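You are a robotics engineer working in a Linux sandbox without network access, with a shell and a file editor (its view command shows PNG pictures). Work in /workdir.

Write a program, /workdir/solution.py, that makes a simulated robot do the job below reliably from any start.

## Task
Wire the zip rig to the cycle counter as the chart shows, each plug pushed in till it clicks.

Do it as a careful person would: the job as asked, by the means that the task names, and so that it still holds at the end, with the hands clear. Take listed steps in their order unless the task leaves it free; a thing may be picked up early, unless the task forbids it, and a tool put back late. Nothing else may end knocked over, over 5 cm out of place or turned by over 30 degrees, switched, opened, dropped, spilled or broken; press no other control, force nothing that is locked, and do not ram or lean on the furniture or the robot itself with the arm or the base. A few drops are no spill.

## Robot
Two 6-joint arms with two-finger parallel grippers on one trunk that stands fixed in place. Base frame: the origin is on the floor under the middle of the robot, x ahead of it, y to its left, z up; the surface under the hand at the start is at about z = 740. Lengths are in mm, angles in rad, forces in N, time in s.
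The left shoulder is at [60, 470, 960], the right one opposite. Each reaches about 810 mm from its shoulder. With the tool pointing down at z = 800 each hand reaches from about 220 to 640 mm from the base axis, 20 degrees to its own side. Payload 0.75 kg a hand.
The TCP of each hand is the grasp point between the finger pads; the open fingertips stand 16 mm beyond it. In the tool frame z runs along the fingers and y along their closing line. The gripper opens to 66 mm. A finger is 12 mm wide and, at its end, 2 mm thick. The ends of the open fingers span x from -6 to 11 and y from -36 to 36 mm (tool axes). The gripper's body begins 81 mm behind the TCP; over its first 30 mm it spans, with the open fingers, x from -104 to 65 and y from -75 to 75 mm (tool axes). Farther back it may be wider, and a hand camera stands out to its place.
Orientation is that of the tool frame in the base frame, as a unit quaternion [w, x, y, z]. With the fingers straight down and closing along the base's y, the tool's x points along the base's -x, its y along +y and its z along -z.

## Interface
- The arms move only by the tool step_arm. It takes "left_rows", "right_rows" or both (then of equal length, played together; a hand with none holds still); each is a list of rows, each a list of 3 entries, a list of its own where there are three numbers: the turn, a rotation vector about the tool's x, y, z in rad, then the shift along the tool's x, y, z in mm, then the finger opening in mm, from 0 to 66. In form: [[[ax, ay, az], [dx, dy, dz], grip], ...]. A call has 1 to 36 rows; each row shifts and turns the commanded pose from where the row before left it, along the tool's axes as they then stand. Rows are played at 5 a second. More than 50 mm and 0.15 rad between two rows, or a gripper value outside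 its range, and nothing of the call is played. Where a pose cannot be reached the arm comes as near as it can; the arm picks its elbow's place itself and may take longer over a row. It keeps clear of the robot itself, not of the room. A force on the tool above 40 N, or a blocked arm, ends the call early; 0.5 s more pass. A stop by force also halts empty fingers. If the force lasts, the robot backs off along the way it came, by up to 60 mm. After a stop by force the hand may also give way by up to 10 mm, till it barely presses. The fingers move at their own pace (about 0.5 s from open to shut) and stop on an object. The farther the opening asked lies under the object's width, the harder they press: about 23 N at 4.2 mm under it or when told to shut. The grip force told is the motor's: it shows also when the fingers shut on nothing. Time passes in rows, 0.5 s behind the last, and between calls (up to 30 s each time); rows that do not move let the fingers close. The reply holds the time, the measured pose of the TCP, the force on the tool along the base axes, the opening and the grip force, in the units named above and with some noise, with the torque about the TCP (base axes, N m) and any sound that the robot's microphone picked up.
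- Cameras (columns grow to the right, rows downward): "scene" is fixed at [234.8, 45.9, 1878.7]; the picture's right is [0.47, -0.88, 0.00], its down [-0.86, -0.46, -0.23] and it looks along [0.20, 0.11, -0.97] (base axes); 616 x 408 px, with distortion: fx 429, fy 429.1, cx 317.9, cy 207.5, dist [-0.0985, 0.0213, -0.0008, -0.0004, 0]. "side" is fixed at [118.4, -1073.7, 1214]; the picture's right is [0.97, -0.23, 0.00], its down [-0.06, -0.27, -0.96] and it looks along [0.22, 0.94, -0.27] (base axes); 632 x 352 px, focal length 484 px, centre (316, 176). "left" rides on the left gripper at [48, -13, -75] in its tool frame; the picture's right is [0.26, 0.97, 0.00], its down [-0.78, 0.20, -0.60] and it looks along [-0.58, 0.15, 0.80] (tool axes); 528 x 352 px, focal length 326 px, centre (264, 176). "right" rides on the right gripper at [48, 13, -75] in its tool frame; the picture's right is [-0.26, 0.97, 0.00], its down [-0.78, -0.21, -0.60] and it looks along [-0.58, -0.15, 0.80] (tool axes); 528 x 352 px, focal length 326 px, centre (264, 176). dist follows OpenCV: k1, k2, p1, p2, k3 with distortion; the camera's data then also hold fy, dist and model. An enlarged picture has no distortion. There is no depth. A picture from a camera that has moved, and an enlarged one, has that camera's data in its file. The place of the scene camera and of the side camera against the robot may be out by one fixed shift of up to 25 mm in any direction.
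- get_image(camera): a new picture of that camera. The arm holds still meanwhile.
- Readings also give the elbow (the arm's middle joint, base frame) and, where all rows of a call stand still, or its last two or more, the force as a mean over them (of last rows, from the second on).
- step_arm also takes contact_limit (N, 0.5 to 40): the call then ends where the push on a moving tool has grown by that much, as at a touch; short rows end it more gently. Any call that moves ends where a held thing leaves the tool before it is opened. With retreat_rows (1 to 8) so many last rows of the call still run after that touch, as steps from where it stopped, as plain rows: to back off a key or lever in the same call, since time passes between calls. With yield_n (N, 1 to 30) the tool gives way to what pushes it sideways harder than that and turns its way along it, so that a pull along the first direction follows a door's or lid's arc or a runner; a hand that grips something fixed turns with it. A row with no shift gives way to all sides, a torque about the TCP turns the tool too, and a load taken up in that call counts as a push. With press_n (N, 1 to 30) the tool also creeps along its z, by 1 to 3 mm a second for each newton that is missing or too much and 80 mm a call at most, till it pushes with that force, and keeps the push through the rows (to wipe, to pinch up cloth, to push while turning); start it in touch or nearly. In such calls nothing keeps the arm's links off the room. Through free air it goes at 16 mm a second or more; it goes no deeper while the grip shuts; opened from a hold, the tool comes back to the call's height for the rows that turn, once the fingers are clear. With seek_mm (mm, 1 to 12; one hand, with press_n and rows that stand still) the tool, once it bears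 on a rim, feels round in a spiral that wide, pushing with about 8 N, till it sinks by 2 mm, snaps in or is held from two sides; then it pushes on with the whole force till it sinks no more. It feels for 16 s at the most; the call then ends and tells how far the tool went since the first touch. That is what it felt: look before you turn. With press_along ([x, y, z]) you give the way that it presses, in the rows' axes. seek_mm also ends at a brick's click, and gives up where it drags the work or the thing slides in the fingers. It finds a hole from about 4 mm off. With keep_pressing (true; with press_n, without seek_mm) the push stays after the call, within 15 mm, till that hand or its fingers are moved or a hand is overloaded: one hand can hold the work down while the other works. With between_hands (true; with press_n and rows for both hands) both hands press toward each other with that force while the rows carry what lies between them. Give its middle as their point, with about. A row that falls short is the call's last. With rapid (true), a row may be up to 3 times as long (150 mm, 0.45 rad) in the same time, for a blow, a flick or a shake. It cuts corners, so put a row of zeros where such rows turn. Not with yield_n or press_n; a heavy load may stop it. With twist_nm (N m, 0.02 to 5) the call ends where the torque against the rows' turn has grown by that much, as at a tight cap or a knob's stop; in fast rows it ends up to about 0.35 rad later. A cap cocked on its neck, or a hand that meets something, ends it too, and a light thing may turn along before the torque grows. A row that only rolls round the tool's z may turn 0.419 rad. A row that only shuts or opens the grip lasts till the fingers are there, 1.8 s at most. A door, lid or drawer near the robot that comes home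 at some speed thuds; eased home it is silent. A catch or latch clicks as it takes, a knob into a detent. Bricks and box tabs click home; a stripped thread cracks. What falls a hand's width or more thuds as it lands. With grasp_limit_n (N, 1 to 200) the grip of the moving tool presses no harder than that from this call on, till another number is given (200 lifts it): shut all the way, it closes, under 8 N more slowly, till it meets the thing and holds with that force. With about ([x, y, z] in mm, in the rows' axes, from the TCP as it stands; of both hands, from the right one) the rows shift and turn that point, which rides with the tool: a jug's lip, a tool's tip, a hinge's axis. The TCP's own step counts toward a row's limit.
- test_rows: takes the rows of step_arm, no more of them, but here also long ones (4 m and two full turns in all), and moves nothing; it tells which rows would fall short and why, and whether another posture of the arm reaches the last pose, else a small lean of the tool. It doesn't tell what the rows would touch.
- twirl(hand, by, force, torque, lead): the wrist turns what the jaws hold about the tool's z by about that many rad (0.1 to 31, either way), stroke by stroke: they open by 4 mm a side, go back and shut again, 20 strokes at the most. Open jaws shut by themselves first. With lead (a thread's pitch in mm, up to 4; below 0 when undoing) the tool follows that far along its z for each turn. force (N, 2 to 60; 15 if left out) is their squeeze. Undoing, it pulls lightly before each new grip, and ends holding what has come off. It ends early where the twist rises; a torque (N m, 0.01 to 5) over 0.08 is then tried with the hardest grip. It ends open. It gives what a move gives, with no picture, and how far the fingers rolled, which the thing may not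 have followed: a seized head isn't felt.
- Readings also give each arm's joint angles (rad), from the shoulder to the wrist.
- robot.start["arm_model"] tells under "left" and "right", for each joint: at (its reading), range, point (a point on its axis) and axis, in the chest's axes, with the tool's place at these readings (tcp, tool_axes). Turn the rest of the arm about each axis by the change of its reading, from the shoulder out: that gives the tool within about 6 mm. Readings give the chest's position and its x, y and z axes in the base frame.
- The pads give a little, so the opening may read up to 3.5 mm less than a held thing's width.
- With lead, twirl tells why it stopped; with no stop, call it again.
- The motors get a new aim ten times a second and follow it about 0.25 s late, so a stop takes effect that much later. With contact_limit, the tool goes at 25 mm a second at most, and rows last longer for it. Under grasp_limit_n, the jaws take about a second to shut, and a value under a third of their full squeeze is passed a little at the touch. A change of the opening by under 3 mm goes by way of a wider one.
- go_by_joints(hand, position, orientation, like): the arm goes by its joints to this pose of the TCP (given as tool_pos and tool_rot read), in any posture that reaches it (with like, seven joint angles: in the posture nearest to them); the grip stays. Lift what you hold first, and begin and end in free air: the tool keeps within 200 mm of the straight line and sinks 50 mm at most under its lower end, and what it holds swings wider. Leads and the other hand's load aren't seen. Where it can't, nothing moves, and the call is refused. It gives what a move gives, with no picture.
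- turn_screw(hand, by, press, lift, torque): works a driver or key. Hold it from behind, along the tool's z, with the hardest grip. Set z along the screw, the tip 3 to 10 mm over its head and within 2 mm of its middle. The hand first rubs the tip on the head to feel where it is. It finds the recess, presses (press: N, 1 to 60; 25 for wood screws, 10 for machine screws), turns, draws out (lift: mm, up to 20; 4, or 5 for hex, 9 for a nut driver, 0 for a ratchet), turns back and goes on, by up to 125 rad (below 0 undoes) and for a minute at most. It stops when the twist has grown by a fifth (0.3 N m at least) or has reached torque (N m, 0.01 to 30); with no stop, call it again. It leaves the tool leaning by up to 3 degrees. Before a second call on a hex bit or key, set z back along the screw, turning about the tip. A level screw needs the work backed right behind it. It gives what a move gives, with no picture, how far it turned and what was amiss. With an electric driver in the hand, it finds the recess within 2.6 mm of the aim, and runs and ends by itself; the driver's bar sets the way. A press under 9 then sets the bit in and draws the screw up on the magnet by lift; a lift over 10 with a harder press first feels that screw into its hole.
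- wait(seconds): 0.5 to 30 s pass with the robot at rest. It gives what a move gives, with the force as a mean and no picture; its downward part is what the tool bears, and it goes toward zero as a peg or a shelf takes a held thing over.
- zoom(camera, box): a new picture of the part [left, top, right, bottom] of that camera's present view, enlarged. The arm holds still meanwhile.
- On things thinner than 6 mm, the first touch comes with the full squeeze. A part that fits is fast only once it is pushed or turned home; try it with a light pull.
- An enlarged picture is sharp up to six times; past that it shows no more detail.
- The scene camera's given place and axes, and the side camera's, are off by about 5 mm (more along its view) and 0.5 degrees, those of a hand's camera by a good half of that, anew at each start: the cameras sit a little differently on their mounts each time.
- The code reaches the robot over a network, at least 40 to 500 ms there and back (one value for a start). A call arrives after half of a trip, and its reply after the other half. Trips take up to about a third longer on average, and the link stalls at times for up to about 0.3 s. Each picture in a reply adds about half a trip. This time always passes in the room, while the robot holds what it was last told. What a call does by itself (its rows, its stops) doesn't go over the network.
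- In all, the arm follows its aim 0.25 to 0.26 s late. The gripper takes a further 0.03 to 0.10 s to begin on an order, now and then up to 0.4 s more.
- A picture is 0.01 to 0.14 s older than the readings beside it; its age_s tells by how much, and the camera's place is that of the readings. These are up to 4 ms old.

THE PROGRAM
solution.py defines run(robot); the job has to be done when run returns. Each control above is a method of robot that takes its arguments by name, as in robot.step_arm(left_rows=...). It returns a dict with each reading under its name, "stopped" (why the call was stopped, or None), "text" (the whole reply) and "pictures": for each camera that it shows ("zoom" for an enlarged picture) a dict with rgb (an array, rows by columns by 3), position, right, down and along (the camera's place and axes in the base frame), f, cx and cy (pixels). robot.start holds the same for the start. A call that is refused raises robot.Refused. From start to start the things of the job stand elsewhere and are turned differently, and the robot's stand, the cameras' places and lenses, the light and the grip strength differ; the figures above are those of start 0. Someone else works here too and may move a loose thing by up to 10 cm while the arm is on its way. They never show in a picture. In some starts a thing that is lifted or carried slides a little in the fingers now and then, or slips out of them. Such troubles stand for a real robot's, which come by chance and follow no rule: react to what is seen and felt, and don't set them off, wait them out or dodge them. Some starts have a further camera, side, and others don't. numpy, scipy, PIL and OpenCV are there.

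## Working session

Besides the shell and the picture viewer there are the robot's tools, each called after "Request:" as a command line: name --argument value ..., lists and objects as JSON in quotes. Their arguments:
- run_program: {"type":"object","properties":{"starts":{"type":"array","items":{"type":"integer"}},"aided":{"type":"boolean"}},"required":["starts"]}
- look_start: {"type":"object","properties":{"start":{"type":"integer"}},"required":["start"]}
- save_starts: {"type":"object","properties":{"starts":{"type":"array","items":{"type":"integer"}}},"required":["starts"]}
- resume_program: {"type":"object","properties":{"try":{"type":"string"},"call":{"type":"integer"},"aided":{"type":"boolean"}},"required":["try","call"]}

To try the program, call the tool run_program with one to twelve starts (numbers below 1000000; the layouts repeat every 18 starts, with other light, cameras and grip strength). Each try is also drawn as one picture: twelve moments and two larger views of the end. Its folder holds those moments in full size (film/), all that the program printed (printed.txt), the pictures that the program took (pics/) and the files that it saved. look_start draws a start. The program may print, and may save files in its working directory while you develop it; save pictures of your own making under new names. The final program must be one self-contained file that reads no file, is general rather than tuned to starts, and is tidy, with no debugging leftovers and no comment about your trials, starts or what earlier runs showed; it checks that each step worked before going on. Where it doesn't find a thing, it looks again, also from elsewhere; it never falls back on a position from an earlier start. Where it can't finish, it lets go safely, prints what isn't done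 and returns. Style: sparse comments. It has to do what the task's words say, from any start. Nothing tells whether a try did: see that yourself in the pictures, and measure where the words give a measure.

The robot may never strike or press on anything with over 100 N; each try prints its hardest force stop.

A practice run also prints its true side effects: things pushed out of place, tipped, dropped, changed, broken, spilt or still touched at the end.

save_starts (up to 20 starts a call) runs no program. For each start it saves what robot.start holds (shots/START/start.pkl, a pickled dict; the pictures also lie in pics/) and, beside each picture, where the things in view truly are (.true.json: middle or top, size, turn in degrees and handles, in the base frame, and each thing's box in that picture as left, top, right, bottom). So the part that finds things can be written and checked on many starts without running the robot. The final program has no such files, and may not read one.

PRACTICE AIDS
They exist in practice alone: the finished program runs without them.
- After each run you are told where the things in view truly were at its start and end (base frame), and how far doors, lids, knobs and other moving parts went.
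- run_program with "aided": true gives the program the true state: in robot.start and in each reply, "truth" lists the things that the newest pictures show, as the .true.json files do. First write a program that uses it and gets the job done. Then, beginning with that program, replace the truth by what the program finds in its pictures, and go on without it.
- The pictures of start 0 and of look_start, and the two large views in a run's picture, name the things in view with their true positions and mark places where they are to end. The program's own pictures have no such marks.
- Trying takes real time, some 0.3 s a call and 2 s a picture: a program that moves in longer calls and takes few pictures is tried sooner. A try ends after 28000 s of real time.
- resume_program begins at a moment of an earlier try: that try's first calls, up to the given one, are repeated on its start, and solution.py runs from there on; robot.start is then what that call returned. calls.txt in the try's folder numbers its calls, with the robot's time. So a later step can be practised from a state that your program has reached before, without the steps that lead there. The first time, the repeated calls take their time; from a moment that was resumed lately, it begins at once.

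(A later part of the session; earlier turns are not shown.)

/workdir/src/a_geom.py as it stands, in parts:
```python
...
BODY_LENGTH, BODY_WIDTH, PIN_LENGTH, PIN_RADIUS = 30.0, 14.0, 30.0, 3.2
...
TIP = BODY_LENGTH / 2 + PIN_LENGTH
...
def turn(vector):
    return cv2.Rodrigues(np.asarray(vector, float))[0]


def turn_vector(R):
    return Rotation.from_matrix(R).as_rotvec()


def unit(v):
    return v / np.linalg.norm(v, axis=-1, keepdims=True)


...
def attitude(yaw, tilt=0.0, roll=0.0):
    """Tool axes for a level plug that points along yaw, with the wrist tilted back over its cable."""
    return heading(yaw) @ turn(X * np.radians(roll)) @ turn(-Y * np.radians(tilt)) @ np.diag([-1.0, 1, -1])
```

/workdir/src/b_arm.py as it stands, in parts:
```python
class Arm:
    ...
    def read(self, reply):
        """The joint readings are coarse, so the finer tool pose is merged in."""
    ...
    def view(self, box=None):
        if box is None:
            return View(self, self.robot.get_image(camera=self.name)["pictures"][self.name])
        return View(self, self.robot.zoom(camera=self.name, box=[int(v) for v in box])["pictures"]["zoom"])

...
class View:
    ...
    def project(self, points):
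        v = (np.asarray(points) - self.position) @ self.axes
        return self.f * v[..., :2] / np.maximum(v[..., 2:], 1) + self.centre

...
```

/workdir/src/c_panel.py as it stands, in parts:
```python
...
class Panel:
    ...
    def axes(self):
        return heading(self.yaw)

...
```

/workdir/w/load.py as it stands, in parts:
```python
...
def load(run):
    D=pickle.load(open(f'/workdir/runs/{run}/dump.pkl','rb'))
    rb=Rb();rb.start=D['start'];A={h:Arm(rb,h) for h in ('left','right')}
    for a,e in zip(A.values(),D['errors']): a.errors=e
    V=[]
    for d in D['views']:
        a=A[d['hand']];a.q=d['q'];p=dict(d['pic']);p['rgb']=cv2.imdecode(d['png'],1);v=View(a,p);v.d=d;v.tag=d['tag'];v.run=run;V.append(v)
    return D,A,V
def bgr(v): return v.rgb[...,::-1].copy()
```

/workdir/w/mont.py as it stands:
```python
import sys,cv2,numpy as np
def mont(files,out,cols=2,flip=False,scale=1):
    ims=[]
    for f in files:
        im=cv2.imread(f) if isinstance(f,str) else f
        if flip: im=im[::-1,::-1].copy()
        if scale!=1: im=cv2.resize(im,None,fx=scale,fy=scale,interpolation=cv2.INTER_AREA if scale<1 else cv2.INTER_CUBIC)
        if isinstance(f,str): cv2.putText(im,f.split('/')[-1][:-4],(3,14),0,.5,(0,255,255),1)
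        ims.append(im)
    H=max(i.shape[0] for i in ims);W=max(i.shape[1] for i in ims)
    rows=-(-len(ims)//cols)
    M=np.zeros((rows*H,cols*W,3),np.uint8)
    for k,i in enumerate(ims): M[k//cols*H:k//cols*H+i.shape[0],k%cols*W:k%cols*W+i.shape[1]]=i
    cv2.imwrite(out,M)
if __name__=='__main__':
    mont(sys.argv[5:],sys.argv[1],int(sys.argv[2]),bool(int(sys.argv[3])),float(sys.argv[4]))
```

```bash
cd /workdir; cat src/c_panel.py src/x_dbg.py src/e12.py w/load.py
```

```text
def find_rings(view):
    """Pale rings with a dark hole, as rows of column, row and diameter."""
    grey = cv2.GaussianBlur(cv2.resize(view.rgb[..., 0], None, fx=2, fy=2, interpolation=cv2.INTER_CUBIC), (0, 0), 1)
    hits = []
    for level in (28, 35, 45, 58, 72, 90, 110, 130, 155):
        contours, tree = cv2.findContours(np.uint8(grey > level), cv2.RETR_CCOMP, cv2.CHAIN_APPROX_NONE)
        for hole, links in zip(contours, tree[0] if contours else ()):
            rim = contours[links[3]]
            if links[3] < 0 or len(hole) < 8 or not 25 < len(rim) < 900:
                continue
            (centre, size, angle), (middle, bore, _) = cv2.fitEllipse(rim), cv2.fitEllipse(hole)
            local = (rim[:, 0] - centre) @ heading(angle)[:2, :2] / size * 2
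            if (np.std(np.linalg.norm(local, axis=1)) < 0.04 and 0.25 ** 2 < np.prod(bore) / np.prod(size) < 0.52 ** 2
                    and np.hypot(*np.subtract(centre, middle)) < 0.08 * max(size)):
                hits.append([centre[0] / 2 - 0.25, centre[1] / 2 - 0.25, max(size) / 2])
    hits, rings = np.reshape(hits, (-1, 3)), []
    while len(hits):
        same = np.linalg.norm(hits[:, :2] - hits[0, :2], axis=1) < 3
        rings.append(np.median(hits[same], axis=0))
        hits = hits[~same]
    return np.reshape(rings, (-1, 3))


def find_socket_rows(view):
    """Each full row of five sockets in the view: its pixels from left to right, and roughly its middle."""
    rings = find_rings(view)
    places = view.position + view.ray(rings[:, :2]) * view.f * 2 * RING_RADIUS / rings[:, 2:]
    for a, b in itertools.permutations(range(len(rings)), 2):
        span = places[a] - places[b]
        if abs(span[1] - 4 * PITCH) > 45 or np.linalg.norm(span) > 6 * PITCH:
            continue
        expected = view.project(np.linspace(places[a], places[b], 5))
        gaps = np.linalg.norm(expected[:, None] - rings[:, :2], axis=2) / rings[:, 2]
        if gaps.min(axis=1).max() < 0.45:
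            row = gaps.argmin(axis=1)
            yield rings[row, :2], places[row].mean(axis=0)


@dataclass(eq=False)
class Panel:
    """The front of a box. Its yaw points into the box."""

    x: float
    y: float
    yaw: float = 0.0

    @property
    def middle(self):
        return np.array([self.x, self.y, SOCKET_Z])

    @property
    def axes(self):
        return heading(self.yaw)

    @property
    def sockets(self):
        return self.middle + np.outer(PITCH * np.arange(2, -3, -1), self.axes[:, 1])


class Survey:
    """Fits the panels' places and both arms' errors to every sighting of the sockets."""

    SPREAD = np.repeat([0.05, 2.5, 0.005], [6, 3, 3])

    def __init__(self, arms):
        self.arms, self.panels, self.sightings = arms, [], []

    def add(self, view):
        rows = list(find_socket_rows(view))
        for pixels, middle in rows:
            known = [p for p in self.panels if abs(p.y - middle[1]) < 130]
            if not known:
                known = [Panel(*middle[:2])]
                self.panels += known
            self.sightings.append((view, known[0], pixels))
        if rows:
            self.fit()
        return bool(rows)

    def misses(self, values):
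        for arm, errors in zip(self.arms, values[:24].reshape(2, 12)):
            arm.errors = errors * self.SPREAD
        for panel, place in zip(self.panels, values[24:].reshape(-1, 3)):
            panel.x, panel.y, panel.yaw = place
        misses = [values[:24], values[26::3] / 10]
        for view, panel, pixels in self.sightings:
            view.locate(view.arm.errors)
            misses.append((view.project(panel.sockets) - pixels).ravel() / 0.4)
        return np.concatenate(misses)

    def fit(self):
        start = np.r_[np.ravel([arm.errors / self.SPREAD for arm in self.arms]),
                      np.ravel([(p.x, p.y, p.yaw) for p in self.panels])]
        rough = least_squares(self.misses, start, x_scale="jac", max_nfev=8)
        self.misses(least_squares(self.misses, rough.x, x_scale="jac", loss="soft_l1", f_scale=2, max_nfev=8).x)

    def count(self, arm, panel=None):
        return sum(view.arm is arm and panel in (None, seen) for view, seen, _ in self.sightings)


import pickle,time,traceback
np.set_printoptions(precision=1,suppress=True,linewidth=170)
class Spy:
    def __init__(s,robot):
        s.robot=robot;s.start=robot.start;s.Refused=robot.Refused;s.truth=robot.start.get('truth');s.n=0;s.t=0;s.last=robot.start
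    def __getattr__(s,name):
        f=getattr(s.robot,name)
        def g(**kw):
            r=f(**kw);s.n+=1;s.last=r;s.t=r.get('time_s',s.t)
            if name=='step_arm':
                ex=[l for l in r['text'].split('\n') if not l.startswith(('left_','right_','chest','time_s','left joints','right joints'))]
                if ex: print('   [%d] >>'%s.n,' | '.join(ex))
            if r.get('truth'): s.truth=r['truth']
            return r
        return g
    def plugs(s,c=None): return [(t['name'][:-5],np.array(t['centre']),(t['yaw']+270)%360-180,t['tilt']) for t in (s.truth or []) if t['name'].endswith('plug') and c in (None,t['name'][:-5])]
VIEWS=[]
_view=Arm.view
def _spy_view(self,box=None):
    v=_view(self,box);r=self.robot.last
    VIEWS.append(dict(n=self.robot.n,hand=self.name,q=v.q,pic=list(r['pictures'].values())[0],truth=self.robot.plugs(),errors=self.errors.copy(),tag=TAG[0],width=self.width))
    return v
TAG=['']
Arm.view=_spy_view
def dump(robot,**kw):
    for v in VIEWS:
        if 'rgb' in v['pic']: v['pic']=dict(v['pic']);v['png']=cv2.imencode('.png',v['pic'].pop('rgb'))[1]
    pickle.dump(dict(views=VIEWS,start={k:v for k,v in robot.start.items()},**kw),open('dump.pkl','wb'))
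def grip_pose(centre,R,gap=1.,w=24):
    low=min((R@[x,y*w/2,16])[2] for x in (-6,8) for y in (-1,1))
    z=TABLE+gap-low
    gz=(centre[2]-z-R[2,0]*1)/R[2,2]
    return centre-R@[1,0,gz],np.array([1,0,gz])
def run(robot):
    robot=Spy(robot)
    L,R=arms=[Arm(robot,'left'),Arm(robot,'right')]
    S=Survey(arms)
    def park(a): a.move([280,420*a.side,1010],attitude(0),step=45);a.synchronise()
    def look(a,t,d,i,pi,ro=0):
        p,Rr=a.viewpoint(np.array(t,float),d,-i*a.side,pi,ro*a.side)
        if not a.reaches(p,Rr) or p[2]<810 or not a.allows((p,Rr)): print('skip',d,i,pi,p);return
        a.move(p,Rr,step=45);e=a.pose()[0]-p
        ok=S.add(a.view());print(a.name,(d,i,pi,ro),p,ok,e,a.trim*1000)
    park(R);park(L);TAG[0]='cal'
    for y in (335,25,260,100,410,-50):
        if not any(abs(p.y-y)<130 for p in S.panels): look(L,(570,y,780),350,0,27,0)
    C,G=sorted(S.panels,key=lambda p:-p.y)
    for o in ((250,-25,35,0),(250,15,25,12)): look(L,C.middle,*o)
    known={}
    for a in arms:
        for o in ((340,0,25,0),(340,15,40,12),(340,30,45,0),(340,30,17,-12),(250,45,17,0),(250,45,40,-12),(250,15,25,-12),(250,0,17,12),(300,-25,35,0)):
            look(a,G.middle,*o)
        TAG[0]='table'
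        for y in ((150,260,370,480,590) if a is L else (10,-100,-210,-320,-430)):
            p=np.array([300,y,985.]);Rr=attitude(-15*a.side,-22)
            if not a.reaches(p,Rr): print('skip',p);continue
            a.move(p,Rr,step=45);a.view()
            for t in robot.plugs(): known[t[0],t[1][1]>100]=t
        park(a);TAG[0]='cal'
    for a in arms: print(np.degrees(a.errors[:6]).round(2).tolist(),a.errors[6:9],np.degrees(a.errors[9:]).round(2).tolist())
    print(S.panels,max(abs(v.project(p.sockets)-px).max() for v,p,px in S.sightings))
    for a in arms:
        n=0
        for c in ('white','yellow','green','orange','red'):
            if (c,a is L) not in known or n>=3: continue
            _,pos,yaw,_=known[c,a is L];cen=pos-10*heading(yaw)@X
            tilt=(30,20,30)[n];G0=attitude(yaw,tilt);p,g=grip_pose(cen,G0)
            if cen[0]<275 or not a.reaches(p,G0): continue
            pan=C if a is L else G
            I=None
            for k in ((3,1,2)[n],) if a is L else (3,4):
              for ro in (0,10,20,30):
                I1=attitude(pan.yaw,tilt,-ro*a.side)
                if I is None and a.reaches(pan.sockets[k]-15*X-I1@g,I1): I=I1;sock=pan.sockets[k]
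            if I is None: continue
            n+=1
            a.opening=66;TAG[0]='above '+c
            a.move(p+[0,0,100],G0);a.move(p+[0,0,45],G0,within=3);a.view()
            t=[t for t in robot.plugs(c) if np.linalg.norm(t[1]-pos)<150]
            if t: _,pos,yaw,_=min(t,key=lambda t:np.linalg.norm(t[1]-pos));cen=pos-10*heading(yaw)@X;G0=attitude(yaw,tilt);p,g=grip_pose(cen,G0)
            a.opening=24;TAG[0]='pre '+c
            a.move(p+[0,0,22],G0,within=1.5);a.view();e0=a.pose()[0]-p;f0=a.force
            a.follow(a.line(a.ik(p,G0),6),learn=False);e1=a.pose()[0]-p;f1=a.force
            a.grip(0,3);print(c,a.name,'pre',e0,f0,'down',e1,f1,'w',a.width,a.pose()[0]-p,'g',g)
            a.move(p+[0,0,60],G0,step=15)
            q=sock-(TIP+25)*pan.axes[:,0]-I@g
            a.move(q+[0,0,30],I,step=25);a.move(q,I,step=10,within=1.5)
            q=q+17*pan.axes[:,0];a.move(q,I,step=4,within=.7)
            TAG[0]='hand '+c
            box=(140,55,395,225) if a is L else (133,55,388,225)
            v=a.view(box);print('   hand',a.pose()[0]-q,[(t[1]-10*heading(t[2])@X-(q+I@g),t[2],t[3]) for t in robot.plugs(c) if t[1][2]>765])
            VIEWS[-1].update(g=g,tilt=tilt,sock=sock,I=I)
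            a.move(q+[-20,0,30],I,step=15);a.move(p+[0,0,50],G0,step=25);a.move(p+[0,0,2],G0,step=10);a.grip(24,3);a.move(p+[0,0,100],G0)
        a.opening=66;park(a)
    dump(robot,errors=[a.errors for a in arms],panels=[(p.x,p.y,p.yaw) for p in S.panels])
import pickle,glob,sys
def source(*names):
    return ''.join(open(f).read() for n in names for f in sorted(glob.glob(f'/workdir/src/{n}_*.py')))
exec(source(*'abcdfgh'))
sys.path.insert(0,'/workdir/w')
from mont import mont
np.set_printoptions(precision=2,suppress=True,linewidth=200)
class Rb: pass
def load(run):
    D=pickle.load(open(f'/workdir/runs/{run}/dump.pkl','rb'))
    rb=Rb();rb.start=D['start'];A={h:Arm(rb,h) for h in ('left','right')}
    for a,e in zip(A.values(),D['errors']): a.errors=e
    V=[]
    for d in D['views']:
        a=A[d['hand']];a.q=d['q'];p=dict(d['pic']);p['rgb']=cv2.imdecode(d['png'],1);v=View(a,p);v.d=d;v.tag=d['tag'];v.run=run;V.append(v)
    return D,A,V
def bgr(v): return v.rgb[...,::-1].copy()
```

```bash
cd /workdir; cat w/mont.py; cat > w/v1.py <<'E'
exec(open('/workdir/w/load.py').read())
for r in ('018_start1','018_start6','018_start12'):
    D,A,V=load(r)
    print(r,[(i,v.tag,v.d['hand'][0]) for i,v in enumerate(V) if v.tag!='cal'])
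D,A,V=load('018_start12')
T=[v for v in V if v.tag=='table']
import math
ims=[bgr(v) for v in T][:9]
rows=[np.hstack(ims[i:i+3]) for i in range(0,9,3)]
cv2.imwrite('w/m.png',np.vstack(rows))
E
python3 w/v1.py
```

```text
import sys,cv2,numpy as np
def mont(files,out,cols=2,flip=False,scale=1):
    ims=[]
    for f in files:
        im=cv2.imread(f) if isinstance(f,str) else f
        if flip: im=im[::-1,::-1].copy()
        if scale!=1: im=cv2.resize(im,None,fx=scale,fy=scale,interpolation=cv2.INTER_AREA if scale<1 else cv2.INTER_CUBIC)
        if isinstance(f,str): cv2.putText(im,f.split('/')[-1][:-4],(3,14),0,.5,(0,255,255),1)
        ims.append(im)
    H=max(i.shape[0] for i in ims);W=max(i.shape[1] for i in ims)
    rows=-(-len(ims)//cols)
    M=np.zeros((rows*H,cols*W,3),np.uint8)
    for k,i in enumerate(ims): M[k//cols*H:k//cols*H+i.shape[0],k%cols*W:k%cols*W+i.shape[1]]=i
    cv2.imwrite(out,M)
if __name__=='__main__':
    mont(sys.argv[5:],sys.argv[1],int(sys.argv[2]),bool(int(sys.argv[3])),float(sys.argv[4]))
018_start1 [(10, 'table', 'l'), (11, 'table', 'l'), (12, 'table', 'l'), (13, 'table', 'l'), (14, 'table', 'l'), (23, 'table', 'r'), (24, 'table', 'r'), (25, 'table', 'r'), (26, 'table', 'r'), (27, 'above white', 'l'), (28, 'pre white', 'l'), (29, 'hand white', 'l'), (30, 'above green', 'l'), (31, 'pre green', 'l'), (32, 'hand green', 'l'), (33, 'above orange', 'l'), (34, 'pre orange', 'l'), (35, 'hand orange', 'l'), (36, 'above green', 'r'), (37, 'pre green', 'r'), (38, 'hand green', 'r'), (39, 'above orange', 'r'), (40, 'pre orange', 'r'), (41, 'hand orange', 'r'), (42, 'above red', 'r'), (43, 'pre red', 'r'), (44, 'hand red', 'r')]
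018_start6 [(10, 'table', 'l'), (11, 'table', 'l'), (12, 'table', 'l'), (13, 'table', 'l'), (14, 'table', 'l'), (22, 'table', 'r'), (23, 'table', 'r'), (24, 'table', 'r'), (25, 'table', 'r'), (26, 'above white', 'l'), (27, 'pre white', 'l'), (28, 'hand white', 'l'), (29, 'above yellow', 'l'), (30, 'pre yellow', 'l'), (31, 'hand yellow', 'l'), (32, 'above green', 'l'), (33, 'pre green', 'l'), (34, 'hand green', 'l'), (35, 'above white', 'r'), (36, 'pre white', 'r'), (37, 'hand white', 'r'), (38, 'above yellow', 'r'), (39, 'pre yellow', 'r'), (40, 'hand yellow', 'r'), (41, 'above orange', 'r'), (42, 'pre orange', 'r'), (43, 'hand orange', 'r')]
018_start12 [(13, 'table', 'l'), (14, 'table', 'l'), (15, 'table', 'l'), (16, 'table', 'l'), (17, 'table', 'l'), (26, 'table', 'r'), (27, 'table', 'r'), (28, 'table', 'r'), (29, 'table', 'r'), (30, 'above white', 'l'), (31, 'pre white', 'l'), (32, 'hand white', 'l'), (33, 'above yellow', 'l'), (34, 'pre yellow', 'l'), (35, 'hand yellow', 'l'), (36, 'above orange', 'l'), (37, 'pre orange', 'l'), (38, 'hand orange', 'l'), (39, 'above white', 'r'), (40, 'pre white', 'r'), (41, 'hand white', 'r'), (42, 'above green', 'r'), (43, 'pre green', 'r'), (44, 'hand green', 'r'), (45, 'above orange', 'r'), (46, 'pre orange', 'r'), (47, 'hand orange', 'r')]
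```

View /workdir/w/m.png

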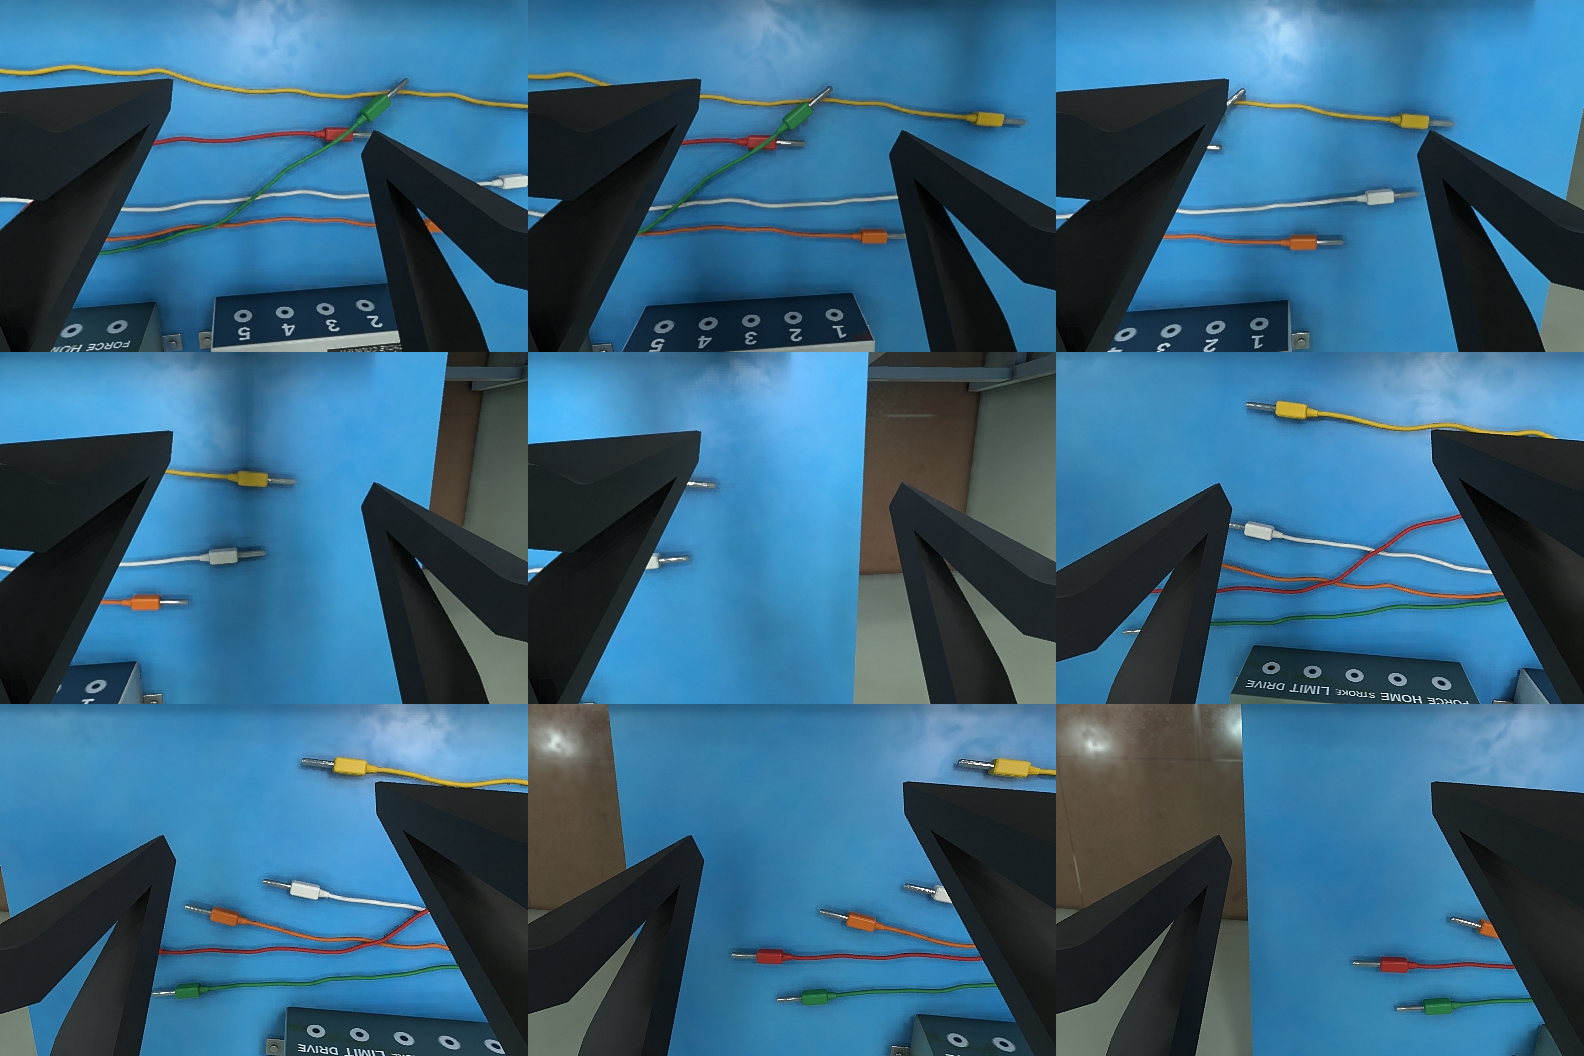

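View /workdir/start0/pics/000_scene.png

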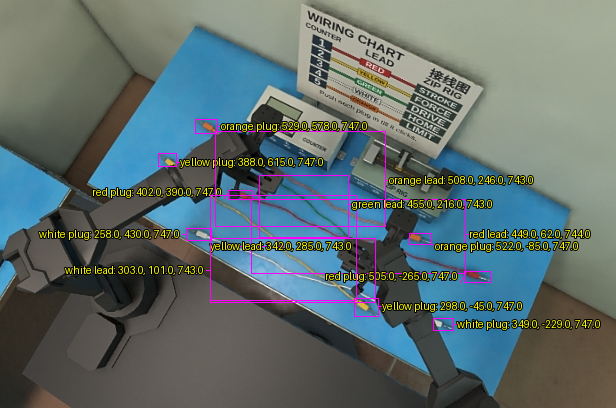

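```bash
cd /workdir; cat > w/v2.py <<'E'
exec(open('/workdir/w/load.py').read())
ims=[];ims2=[]
for r in ('018_start1','018_start6','018_start12'):
    D,A,V=load(r)
    ims+=[bgr(v) for v in V if v.tag.startswith('hand')]
    ims2+=[bgr(v) for v in V if v.tag.startswith('pre')]
print(ims[0].shape)
mont(ims[:9],'w/m.png',3)
mont(ims2[6:15],'w/m2.png',3)
E
python3 w/v2.py
```

```text
(352, 528, 3)
```

View /workdir/w/m.png

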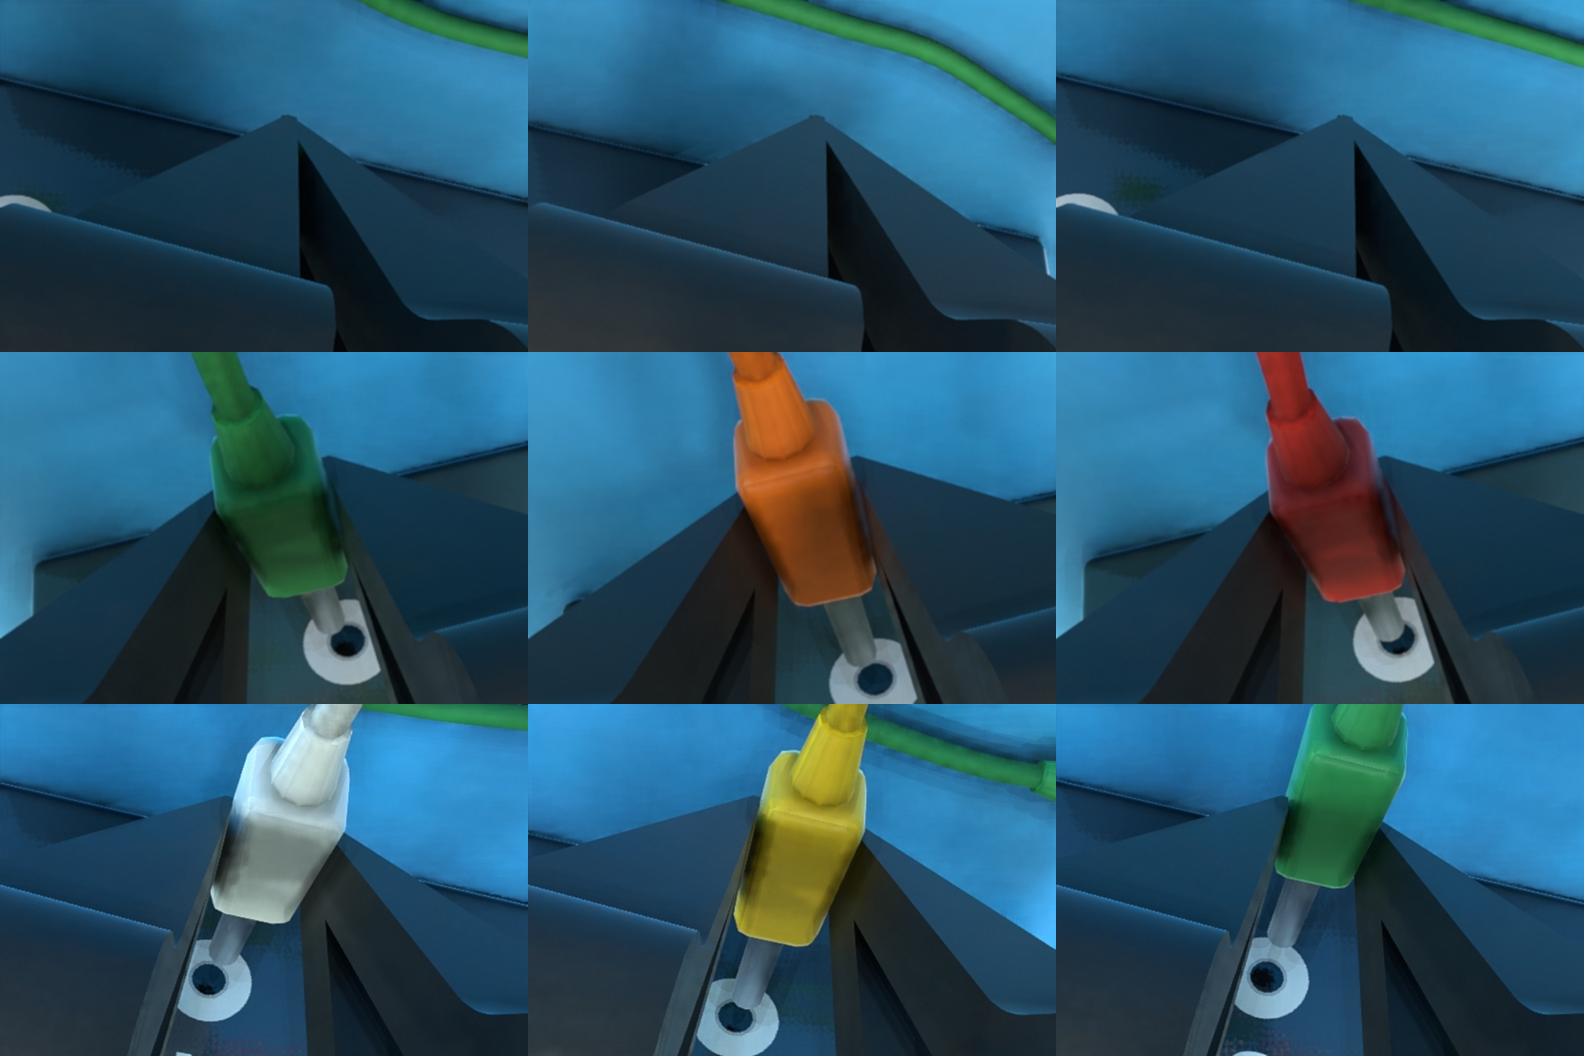

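View /workdir/w/m2.png

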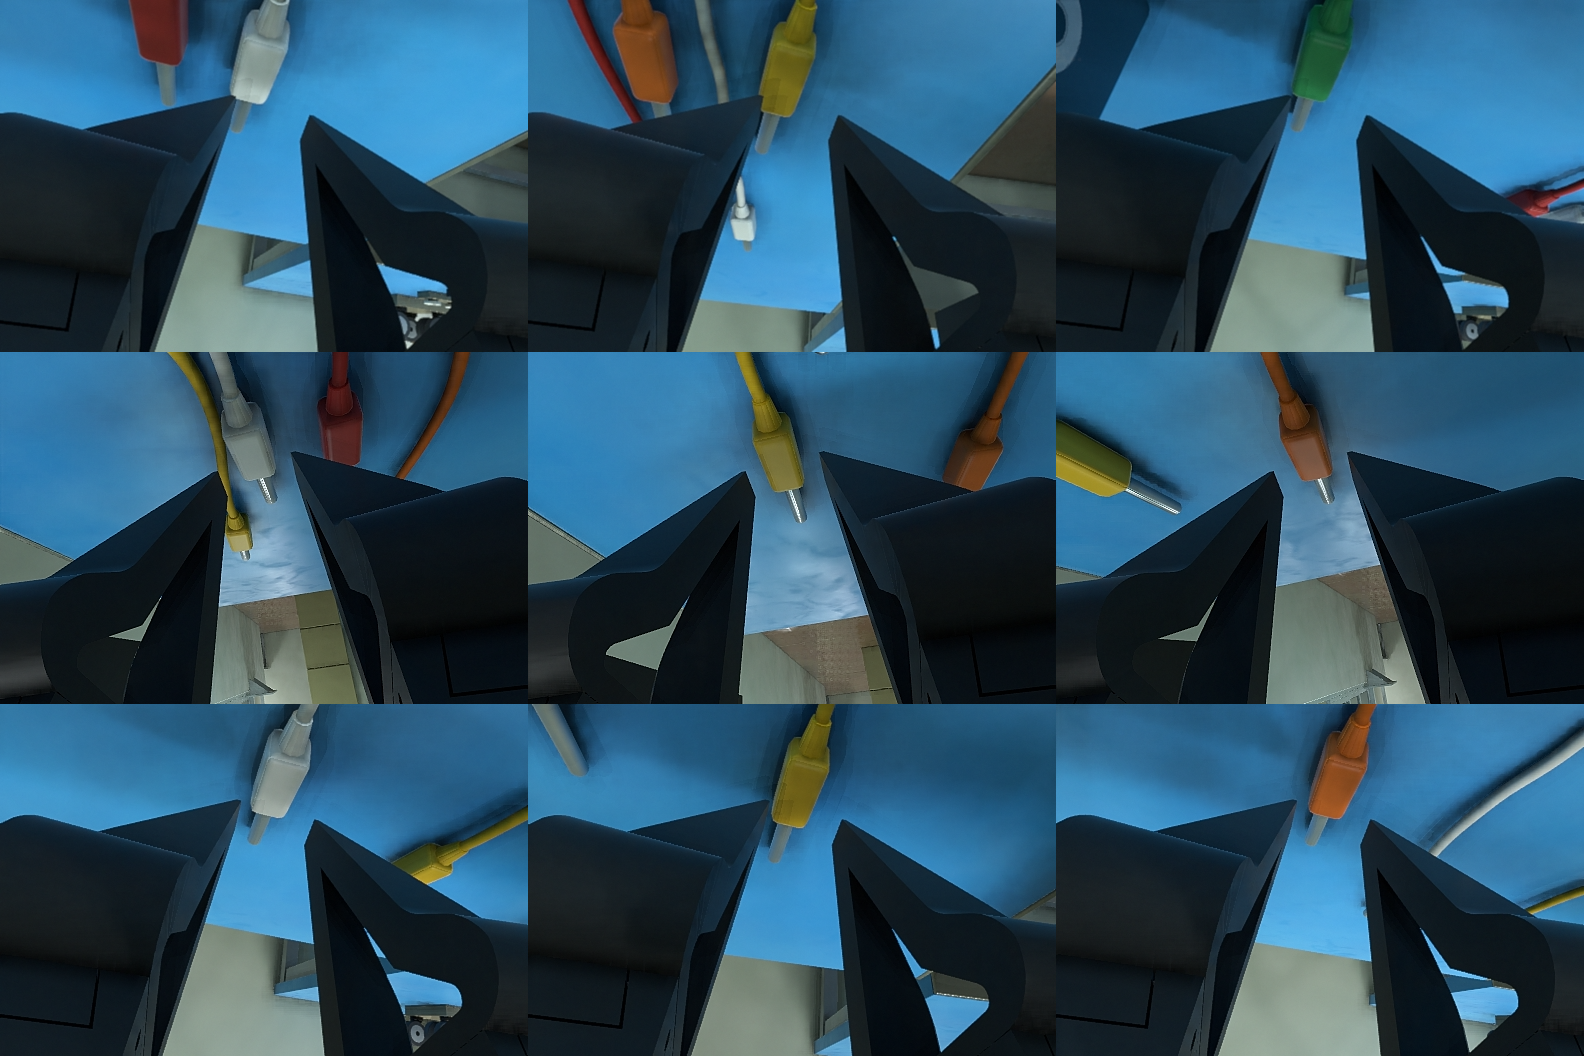

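```bash
cd /workdir; cat > w/v3.py <<'E'
exec(open('/workdir/w/load.py').read())
D,A,V=load('018_start6')
H=[v for v in V if v.tag.startswith('hand')]
P=[v for v in V if v.tag.startswith('pre')]
ims=[cv2.resize(bgr(v)[0:352,130:400],None,fx=2,fy=2,interpolation=cv2.INTER_CUBIC) for v in (H[1],H[3],H[5])]
ims.append(cv2.resize(bgr(P[4])[60:180,0:150],None,fx=3.6,fy=3.6,interpolation=cv2.INTER_CUBIC))
mont(ims,'w/m.png',4)
E
python3 w/v3.py; ls runs/00[4-9]_start0/pics runs/01[0-2]_start0/pics | grep -c zoom; ls runs/*/pics/*zoom* | head -40
```

```text
24
runs/002_start0/pics/002_zoom.json
runs/002_start0/pics/002_zoom.png
runs/002_start0/pics/003_zoom.json
runs/002_start0/pics/003_zoom.png
runs/002_start0/pics/004_zoom.json
runs/002_start0/pics/004_zoom.png
runs/002_start0/pics/005_zoom.json
runs/002_start0/pics/005_zoom.png
runs/004_start0/pics/205_zoom.json
runs/004_start0/pics/205_zoom.png
runs/004_start0/pics/211_zoom.json
runs/004_start0/pics/211_zoom.png
runs/004_start0/pics/214_zoom.json
runs/004_start0/pics/214_zoom.png
runs/005_start0/pics/069_zoom.json
runs/005_start0/pics/069_zoom.png
runs/005_start0/pics/079_zoom.json
runs/005_start0/pics/079_zoom.png
runs/005_start0/pics/088_zoom.json
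runs/005_start0/pics/088_zoom.png
runs/006_start0/pics/090_zoom.json
runs/006_start0/pics/090_zoom.png
runs/006_start0/pics/092_zoom.json
runs/006_start0/pics/092_zoom.png
runs/008_start0/pics/123_zoom.json
runs/008_start0/pics/123_zoom.png
runs/009_start0/pics/123_zoom.json
runs/009_start0/pics/123_zoom.png
runs/010_start0/pics/118_zoom.json
runs/010_start0/pics/118_zoom.png
runs/011_start0/pics/120_zoom.json
runs/011_start0/pics/120_zoom.png
runs/018_start1/pics/113_zoom.json
runs/018_start1/pics/113_zoom.png
runs/018_start1/pics/135_zoom.json
runs/018_start1/pics/135_zoom.png
runs/018_start1/pics/158_zoom.json
runs/018_start1/pics/158_zoom.png
runs/018_start1/pics/185_zoom.json
runs/018_start1/pics/185_zoom.png
```

View /workdir/w/m.png

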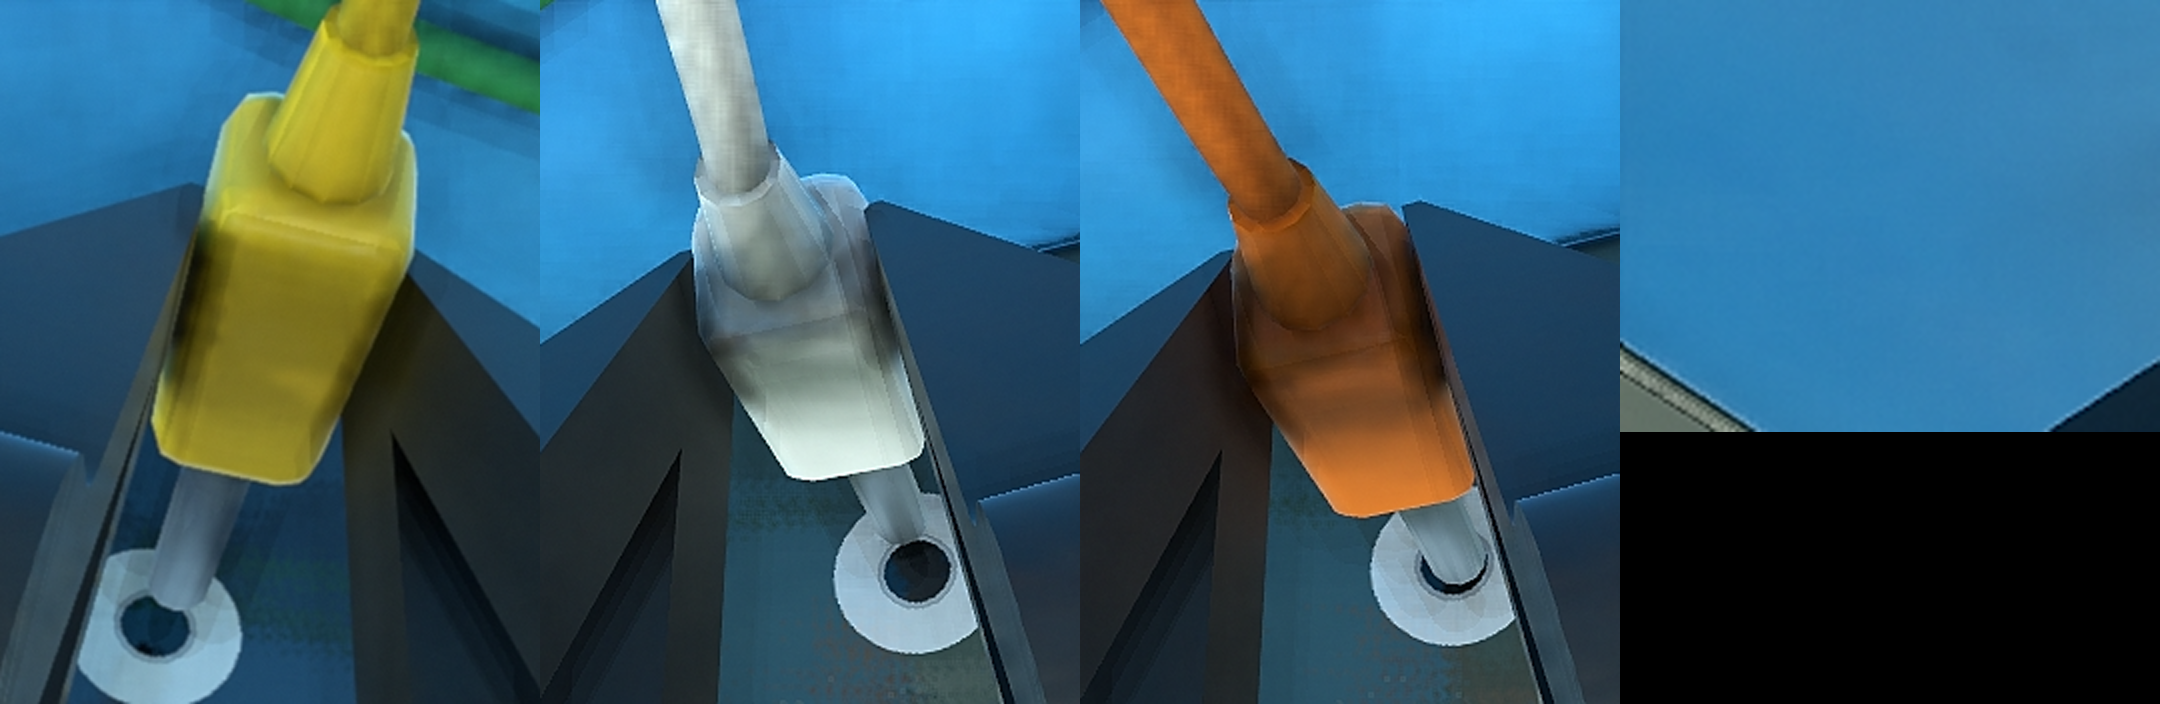

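```bash
cd /workdir; cat > src/d_plug.py <<'E'


HUES = {"red": (1, 10), "orange": (24, 10), "yellow": (50, 13), "green": (140, 30), "white": None}


def ramp(value, low, high):
    return np.clip((value - low) / (high - low), 0, 1)


def likeness(view, colour):
    """For each pixel, from 0 to 1, how well it passes for the lead of this colour."""
    rgb = cv2.GaussianBlur(np.float32(view.rgb), (0, 0), 0.7)
    hue, saturation, value = cv2.split(cv2.cvtColor(rgb, cv2.COLOR_RGB2HSV))
    if HUES[colour] is None:
        bluish = abs(hue - 210) < 50
        return ramp(saturation, 0.3 + 0.1 * bluish, 0.18 + 0.08 * bluish) * ramp(rgb.min(axis=2), 50, 85)
    middle, width = HUES[colour]
    off = abs((hue - middle + 180) % 360 - 180)
    return ramp(off, 1.25 * width, 0.9 * width) * ramp(saturation, 0.2, 0.42) * ramp(value, 25, 50)


def hoops(*sections):
    angles = np.linspace(0, 2 * np.pi, 24, endpoint=False)
    return np.array([[x, r * np.cos(a), r * np.sin(a)] for x, r in sections for a in angles])


def rounded_box(half, radius):
    ways = unit(np.array(list(itertools.product((0.0, 1.0), repeat=3))[1:]))
    return np.array([(np.array(half) - radius + radius * way) * signs
                     for way in ways for signs in itertools.product((-1, 1), repeat=3)])


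BODY = rounded_box([BODY_LENGTH / 2, BODY_WIDTH / 2, BODY_WIDTH / 2], 2.0)
BOOT = hoops((-15, 5.0), (-25, 3.5))
PIN = hoops((15, PIN_RADIUS), (TIP, PIN_RADIUS))
CORD = hoops((-25, 3.0), (-40, 7.0))


def sample(image, pixels):
    return cv2.remap(image, np.float32(pixels), None, cv2.INTER_LINEAR, borderMode=cv2.BORDER_REPLICATE)


def in_picture(view, pixels, margin=2):
    return np.all((pixels > margin) & (pixels < np.array(view.rgb.shape[1::-1]) - 1 - margin), axis=-1)


def silhouette(view, centre, axes, solids, covers):
    """Points about a millimetre apart on the outline of some convex solids, and their outward normals."""
    hulls = []
    for solid in solids + covers:
        pixels = view.project(centre + solid @ axes.T)
        order = cv2.convexHull(np.float32(pixels), returnPoints=False)[:, 0]
        order = np.r_[order, order[0]]
        sides = np.diff(pixels[order], axis=0)
        hulls.append((solid[order], pixels[order], unit(sides[:, ::-1] * [1, -1]), np.linalg.norm(sides, axis=1)))
    scale, points, normals = view.scale(centre), [], []
    for hull in hulls[:len(solids)]:
        corners, _, outward, lengths = hull
        run = np.r_[0, np.cumsum(lengths)]
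        marks = np.arange(0, run[-1], scale)
        on = np.column_stack([np.interp(marks, run, corners[:, k]) for k in range(3)])
        pixels = view.project(centre + on @ axes.T)
        free = in_picture(view, pixels)
        for other in hulls:
            if other is not hull:
                free &= ((pixels[:, None] - other[1][:-1]) * other[2]).sum(axis=2).max(axis=1) > 0.5 * scale
        points.append(on[free])
        normals.append(outward[np.searchsorted(run, marks[free], side="right") - 1])
    return np.concatenate(points), np.concatenate(normals)


def find_edges(view, mask, pixels, normals, reach, gap):
    """Along each normal, the sharpest step out of the mask, and how clear it is."""
    steps = np.arange(-reach, reach + 0.1, 0.25)
    line = pixels[:, None] + steps[:, None] * normals[:, None]
    rgb, out = np.float32(view.rgb), normals[:, None]
    slope = np.linalg.norm(sample(rgb, line + 0.7 * out) - sample(rgb, line - 0.7 * out), axis=2)
    clear = sample(mask, line - gap * out) * (1 - sample(mask, line + gap * out))
    best = (slope * clear * np.exp(-0.7 * (steps / reach) ** 2)).argmax(axis=1)
    each = np.arange(len(pixels))
    return line[each, best], clear[each, best] * ramp(slope[each, best], 4, 16)


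def fit_outline(view, mask, centre, axes, spread, solids, covers, reaches):
    """Moves a model till its outline lies on the mask's edges. Also gives the share that does."""
    def placed(change):
        return centre + axes @ change[:3], axes @ turn(change[3:])

    def misses(change):
        p, R = placed(change)
        return ((view.project(p + points @ R.T) - edges) * normals).sum(axis=1)

    change, scale = np.zeros(6), view.scale(centre)
    noise = max(0.5, 0.12 * scale)
    for reach in reaches:
        p, R = placed(change)
        points, normals = silhouette(view, p, R, solids, covers)
        if len(points) < 20:
            return centre, axes, 0.0
        edges, clear = find_edges(view, mask, view.project(p + points @ R.T), normals,
                                  max(2, reach * scale), max(1.5, 0.4 * scale))
        for _ in range(4):
            miss = misses(change)
            slopes = np.column_stack([(misses(change + 1e-4 * way) - miss) / 1e-4 for way in np.eye(6)])
            weight = clear / (1 + (miss / max(noise, 0.3 * reach * scale)) ** 2) / noise ** 2 / 4
            change -= np.linalg.solve(slopes.T * weight @ slopes + np.diag(1 / spread ** 2),
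                                      slopes.T * weight @ miss + change / spread ** 2)
    fit_outline.last = edges, clear, misses(change)
    return *placed(change), np.mean((clear > 0.4) & (abs(misses(change)) < 2.5 * noise))
E
cat > w/p1.py <<'E'
exec(open('/workdir/w/load.py').read())
import time
def draw(v,c,A,im=None,S=2):
    if im is None: im=cv2.resize(bgr(v),None,fx=S,fy=S,interpolation=cv2.INTER_CUBIC)
    for s in (BODY,BOOT,PIN):
        px=(v.project(c+s@A.T)+.5)*S-.5
        cv2.polylines(im,[np.int32(cv2.convexHull(np.float32(px))*16)],True,(255,0,255),1,cv2.LINE_AA,4)
    e,cl,m=fit_outline.last
    for p,k in zip(e,cl): cv2.circle(im,tuple(np.int32(((p+.5)*S-.5)*16)),24,(0,255,255) if k>.4 else (0,0,0),-1,cv2.LINE_AA,4)
    return im
if __name__=='__main__':
  ims=[]
  for r in ('018_start1','018_start6','018_start12'):
    D,A,V=load(r)
    for v in V:
        if v.tag.startswith('hand') and v.d['width']>5:
            c=v.tag[5:];t=time.time()
            c0=v.tcp+v.tool@v.d['g'];A0=v.tool@attitude(0,v.d['tilt']).T
            p,R,s=fit_outline(v,likeness(v,c),c0,A0,np.array([5,1,5,.03,.2,.03]),[BODY,BOOT],[PIN,CORD],(6,4,2,1,.6))
            tr=[t for t in v.d['truth'] if t[0]==c and t[1][2]>765]
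            print(r,v.d['hand'],c,round(s,2),A0.T@(p-c0),np.degrees(turn_vector(A0.T@R)),'world',p+10*R[:,0],np.degrees([np.arctan2(R[1,0],R[0,0]),np.arcsin(R[2,0])]),tr and tr[0][1:],round(time.time()-t,2))
            ims.append(draw(v,p,R)[:,260:800])
  mont(ims[:8],'w/m.png',4);mont(ims[8:],'w/m2.png',4)
E
python3 w/p1.py
```

```text
018_start1 right green 0.65 [ 4.12 -1.41 -2.58] [-0.55 -0.03  0.31] world [ 479.52 -169.79  776.47] [ 0.23 -0.32] (array([ 477., -172.,  779.]), 0.0, 90) 0.02
018_start1 right orange 0.92 [ 1.   -1.62 -3.01] [-1.15 -0.03 -0.3 ] world [ 477.09 -168.86  776.98] [0.26 0.13] (array([ 476., -171.,  780.]), 0.0, 90) 0.02
018_start1 right red 0.44 [ 3.54 -1.07 -1.76] [0.1  0.12 0.42] world [ 479.4  -168.59  777.85] [ 0.55 -0.3 ] (array([ 477., -171.,  781.]), 0.0, 91) 0.02
018_start6 left white 0.56 [-0.71  0.71 -1.97] [-1.05  1.9   0.79] world [534.98 283.27 776.41] [-0.3  -2.04] (array([525., 290., 779.]), 0.0, 90) 0.02
018_start6 left yellow 0.59 [ 4.    1.39 -3.87] [2.73 1.14 1.99] world [540.77 373.18 775.83] [ 0.84 -1.25] (array([528., 380., 780.]), 1.0, 90) 0.01
018_start6 left green 0.78 [  2.72   1.68 -11.69] [ 1.74 -1.61  0.99] world [539.2  328.76 768.02] [-0.   1.6] (array([525., 335., 773.]), 0.0, 95) 0.01
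018_start6 right white 0.46 [12.27  0.02 -5.  ] [ 0.05  2.77 -0.77] world [541.   -29.64 772.7 ] [-1.87 -2.94] (array([535., -20., 776.]), -1.0, 88) 0.02
018_start6 right yellow 0.69 [12.7   0.16 -5.24] [-1.09  0.03  0.22] world [542.05 -29.57 774.39] [-0.74 -0.47] (array([536., -20., 779.]), 1.0, 90) 0.01
018_start6 right orange 0.71 [11.36  0.44 -0.97] [-0.63  0.17  0.24] world [540.24 -29.16 777.61] [-0.86 -0.09] (array([535., -20., 781.]), 1.0, 91) 0.01
018_start12 left white 0.46 [ 4.41  1.43 -3.79] [ 0.04 -0.82  0.87] world [484.82 191.56 776.16] [0.97 0.61] (array([479., 192., 779.]), 1.0, 91) 0.02
018_start12 left yellow 0.73 [ 6.33  1.85 -3.92] [ 1.9  -5.17 -0.3 ] world [486.73 280.43 776.77] [-0.68  5.25] (array([479., 280., 782.]), 0.0, 93) 0.01
018_start12 left orange 0.76 [ 2.87  1.84 -3.21] [ 1.08 -0.26 -0.25] world [484.01 235.92 776.78] [-0.5   0.27] (array([477., 236., 781.]), 0.0, 89) 0.01
018_start12 right white 0.24 [13.13  0.74 -0.31] [-0.5   8.09 -2.54] world [ 494.36 -121.31  778.54] [-2.72 -8.11] (array([ 485., -118.,  782.]), -1.0, 91) 0.02
018_start12 right green 0.74 [ 9.21  0.61 -2.46] [-0.22  1.55  0.28] world [ 489.9  -121.24  777.39] [ 0.24 -1.51] (array([ 483., -119.,  781.]), 0.0, 90) 0.01
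018_start12 right orange 0.71 [10.19 -0.09 -3.02] [ 0.13  1.21 -0.35] world [ 491.11 -122.24  776.14] [-0.46 -1.27] (array([ 484., -119.,  779.]), 0.0, 90) 0.01
```

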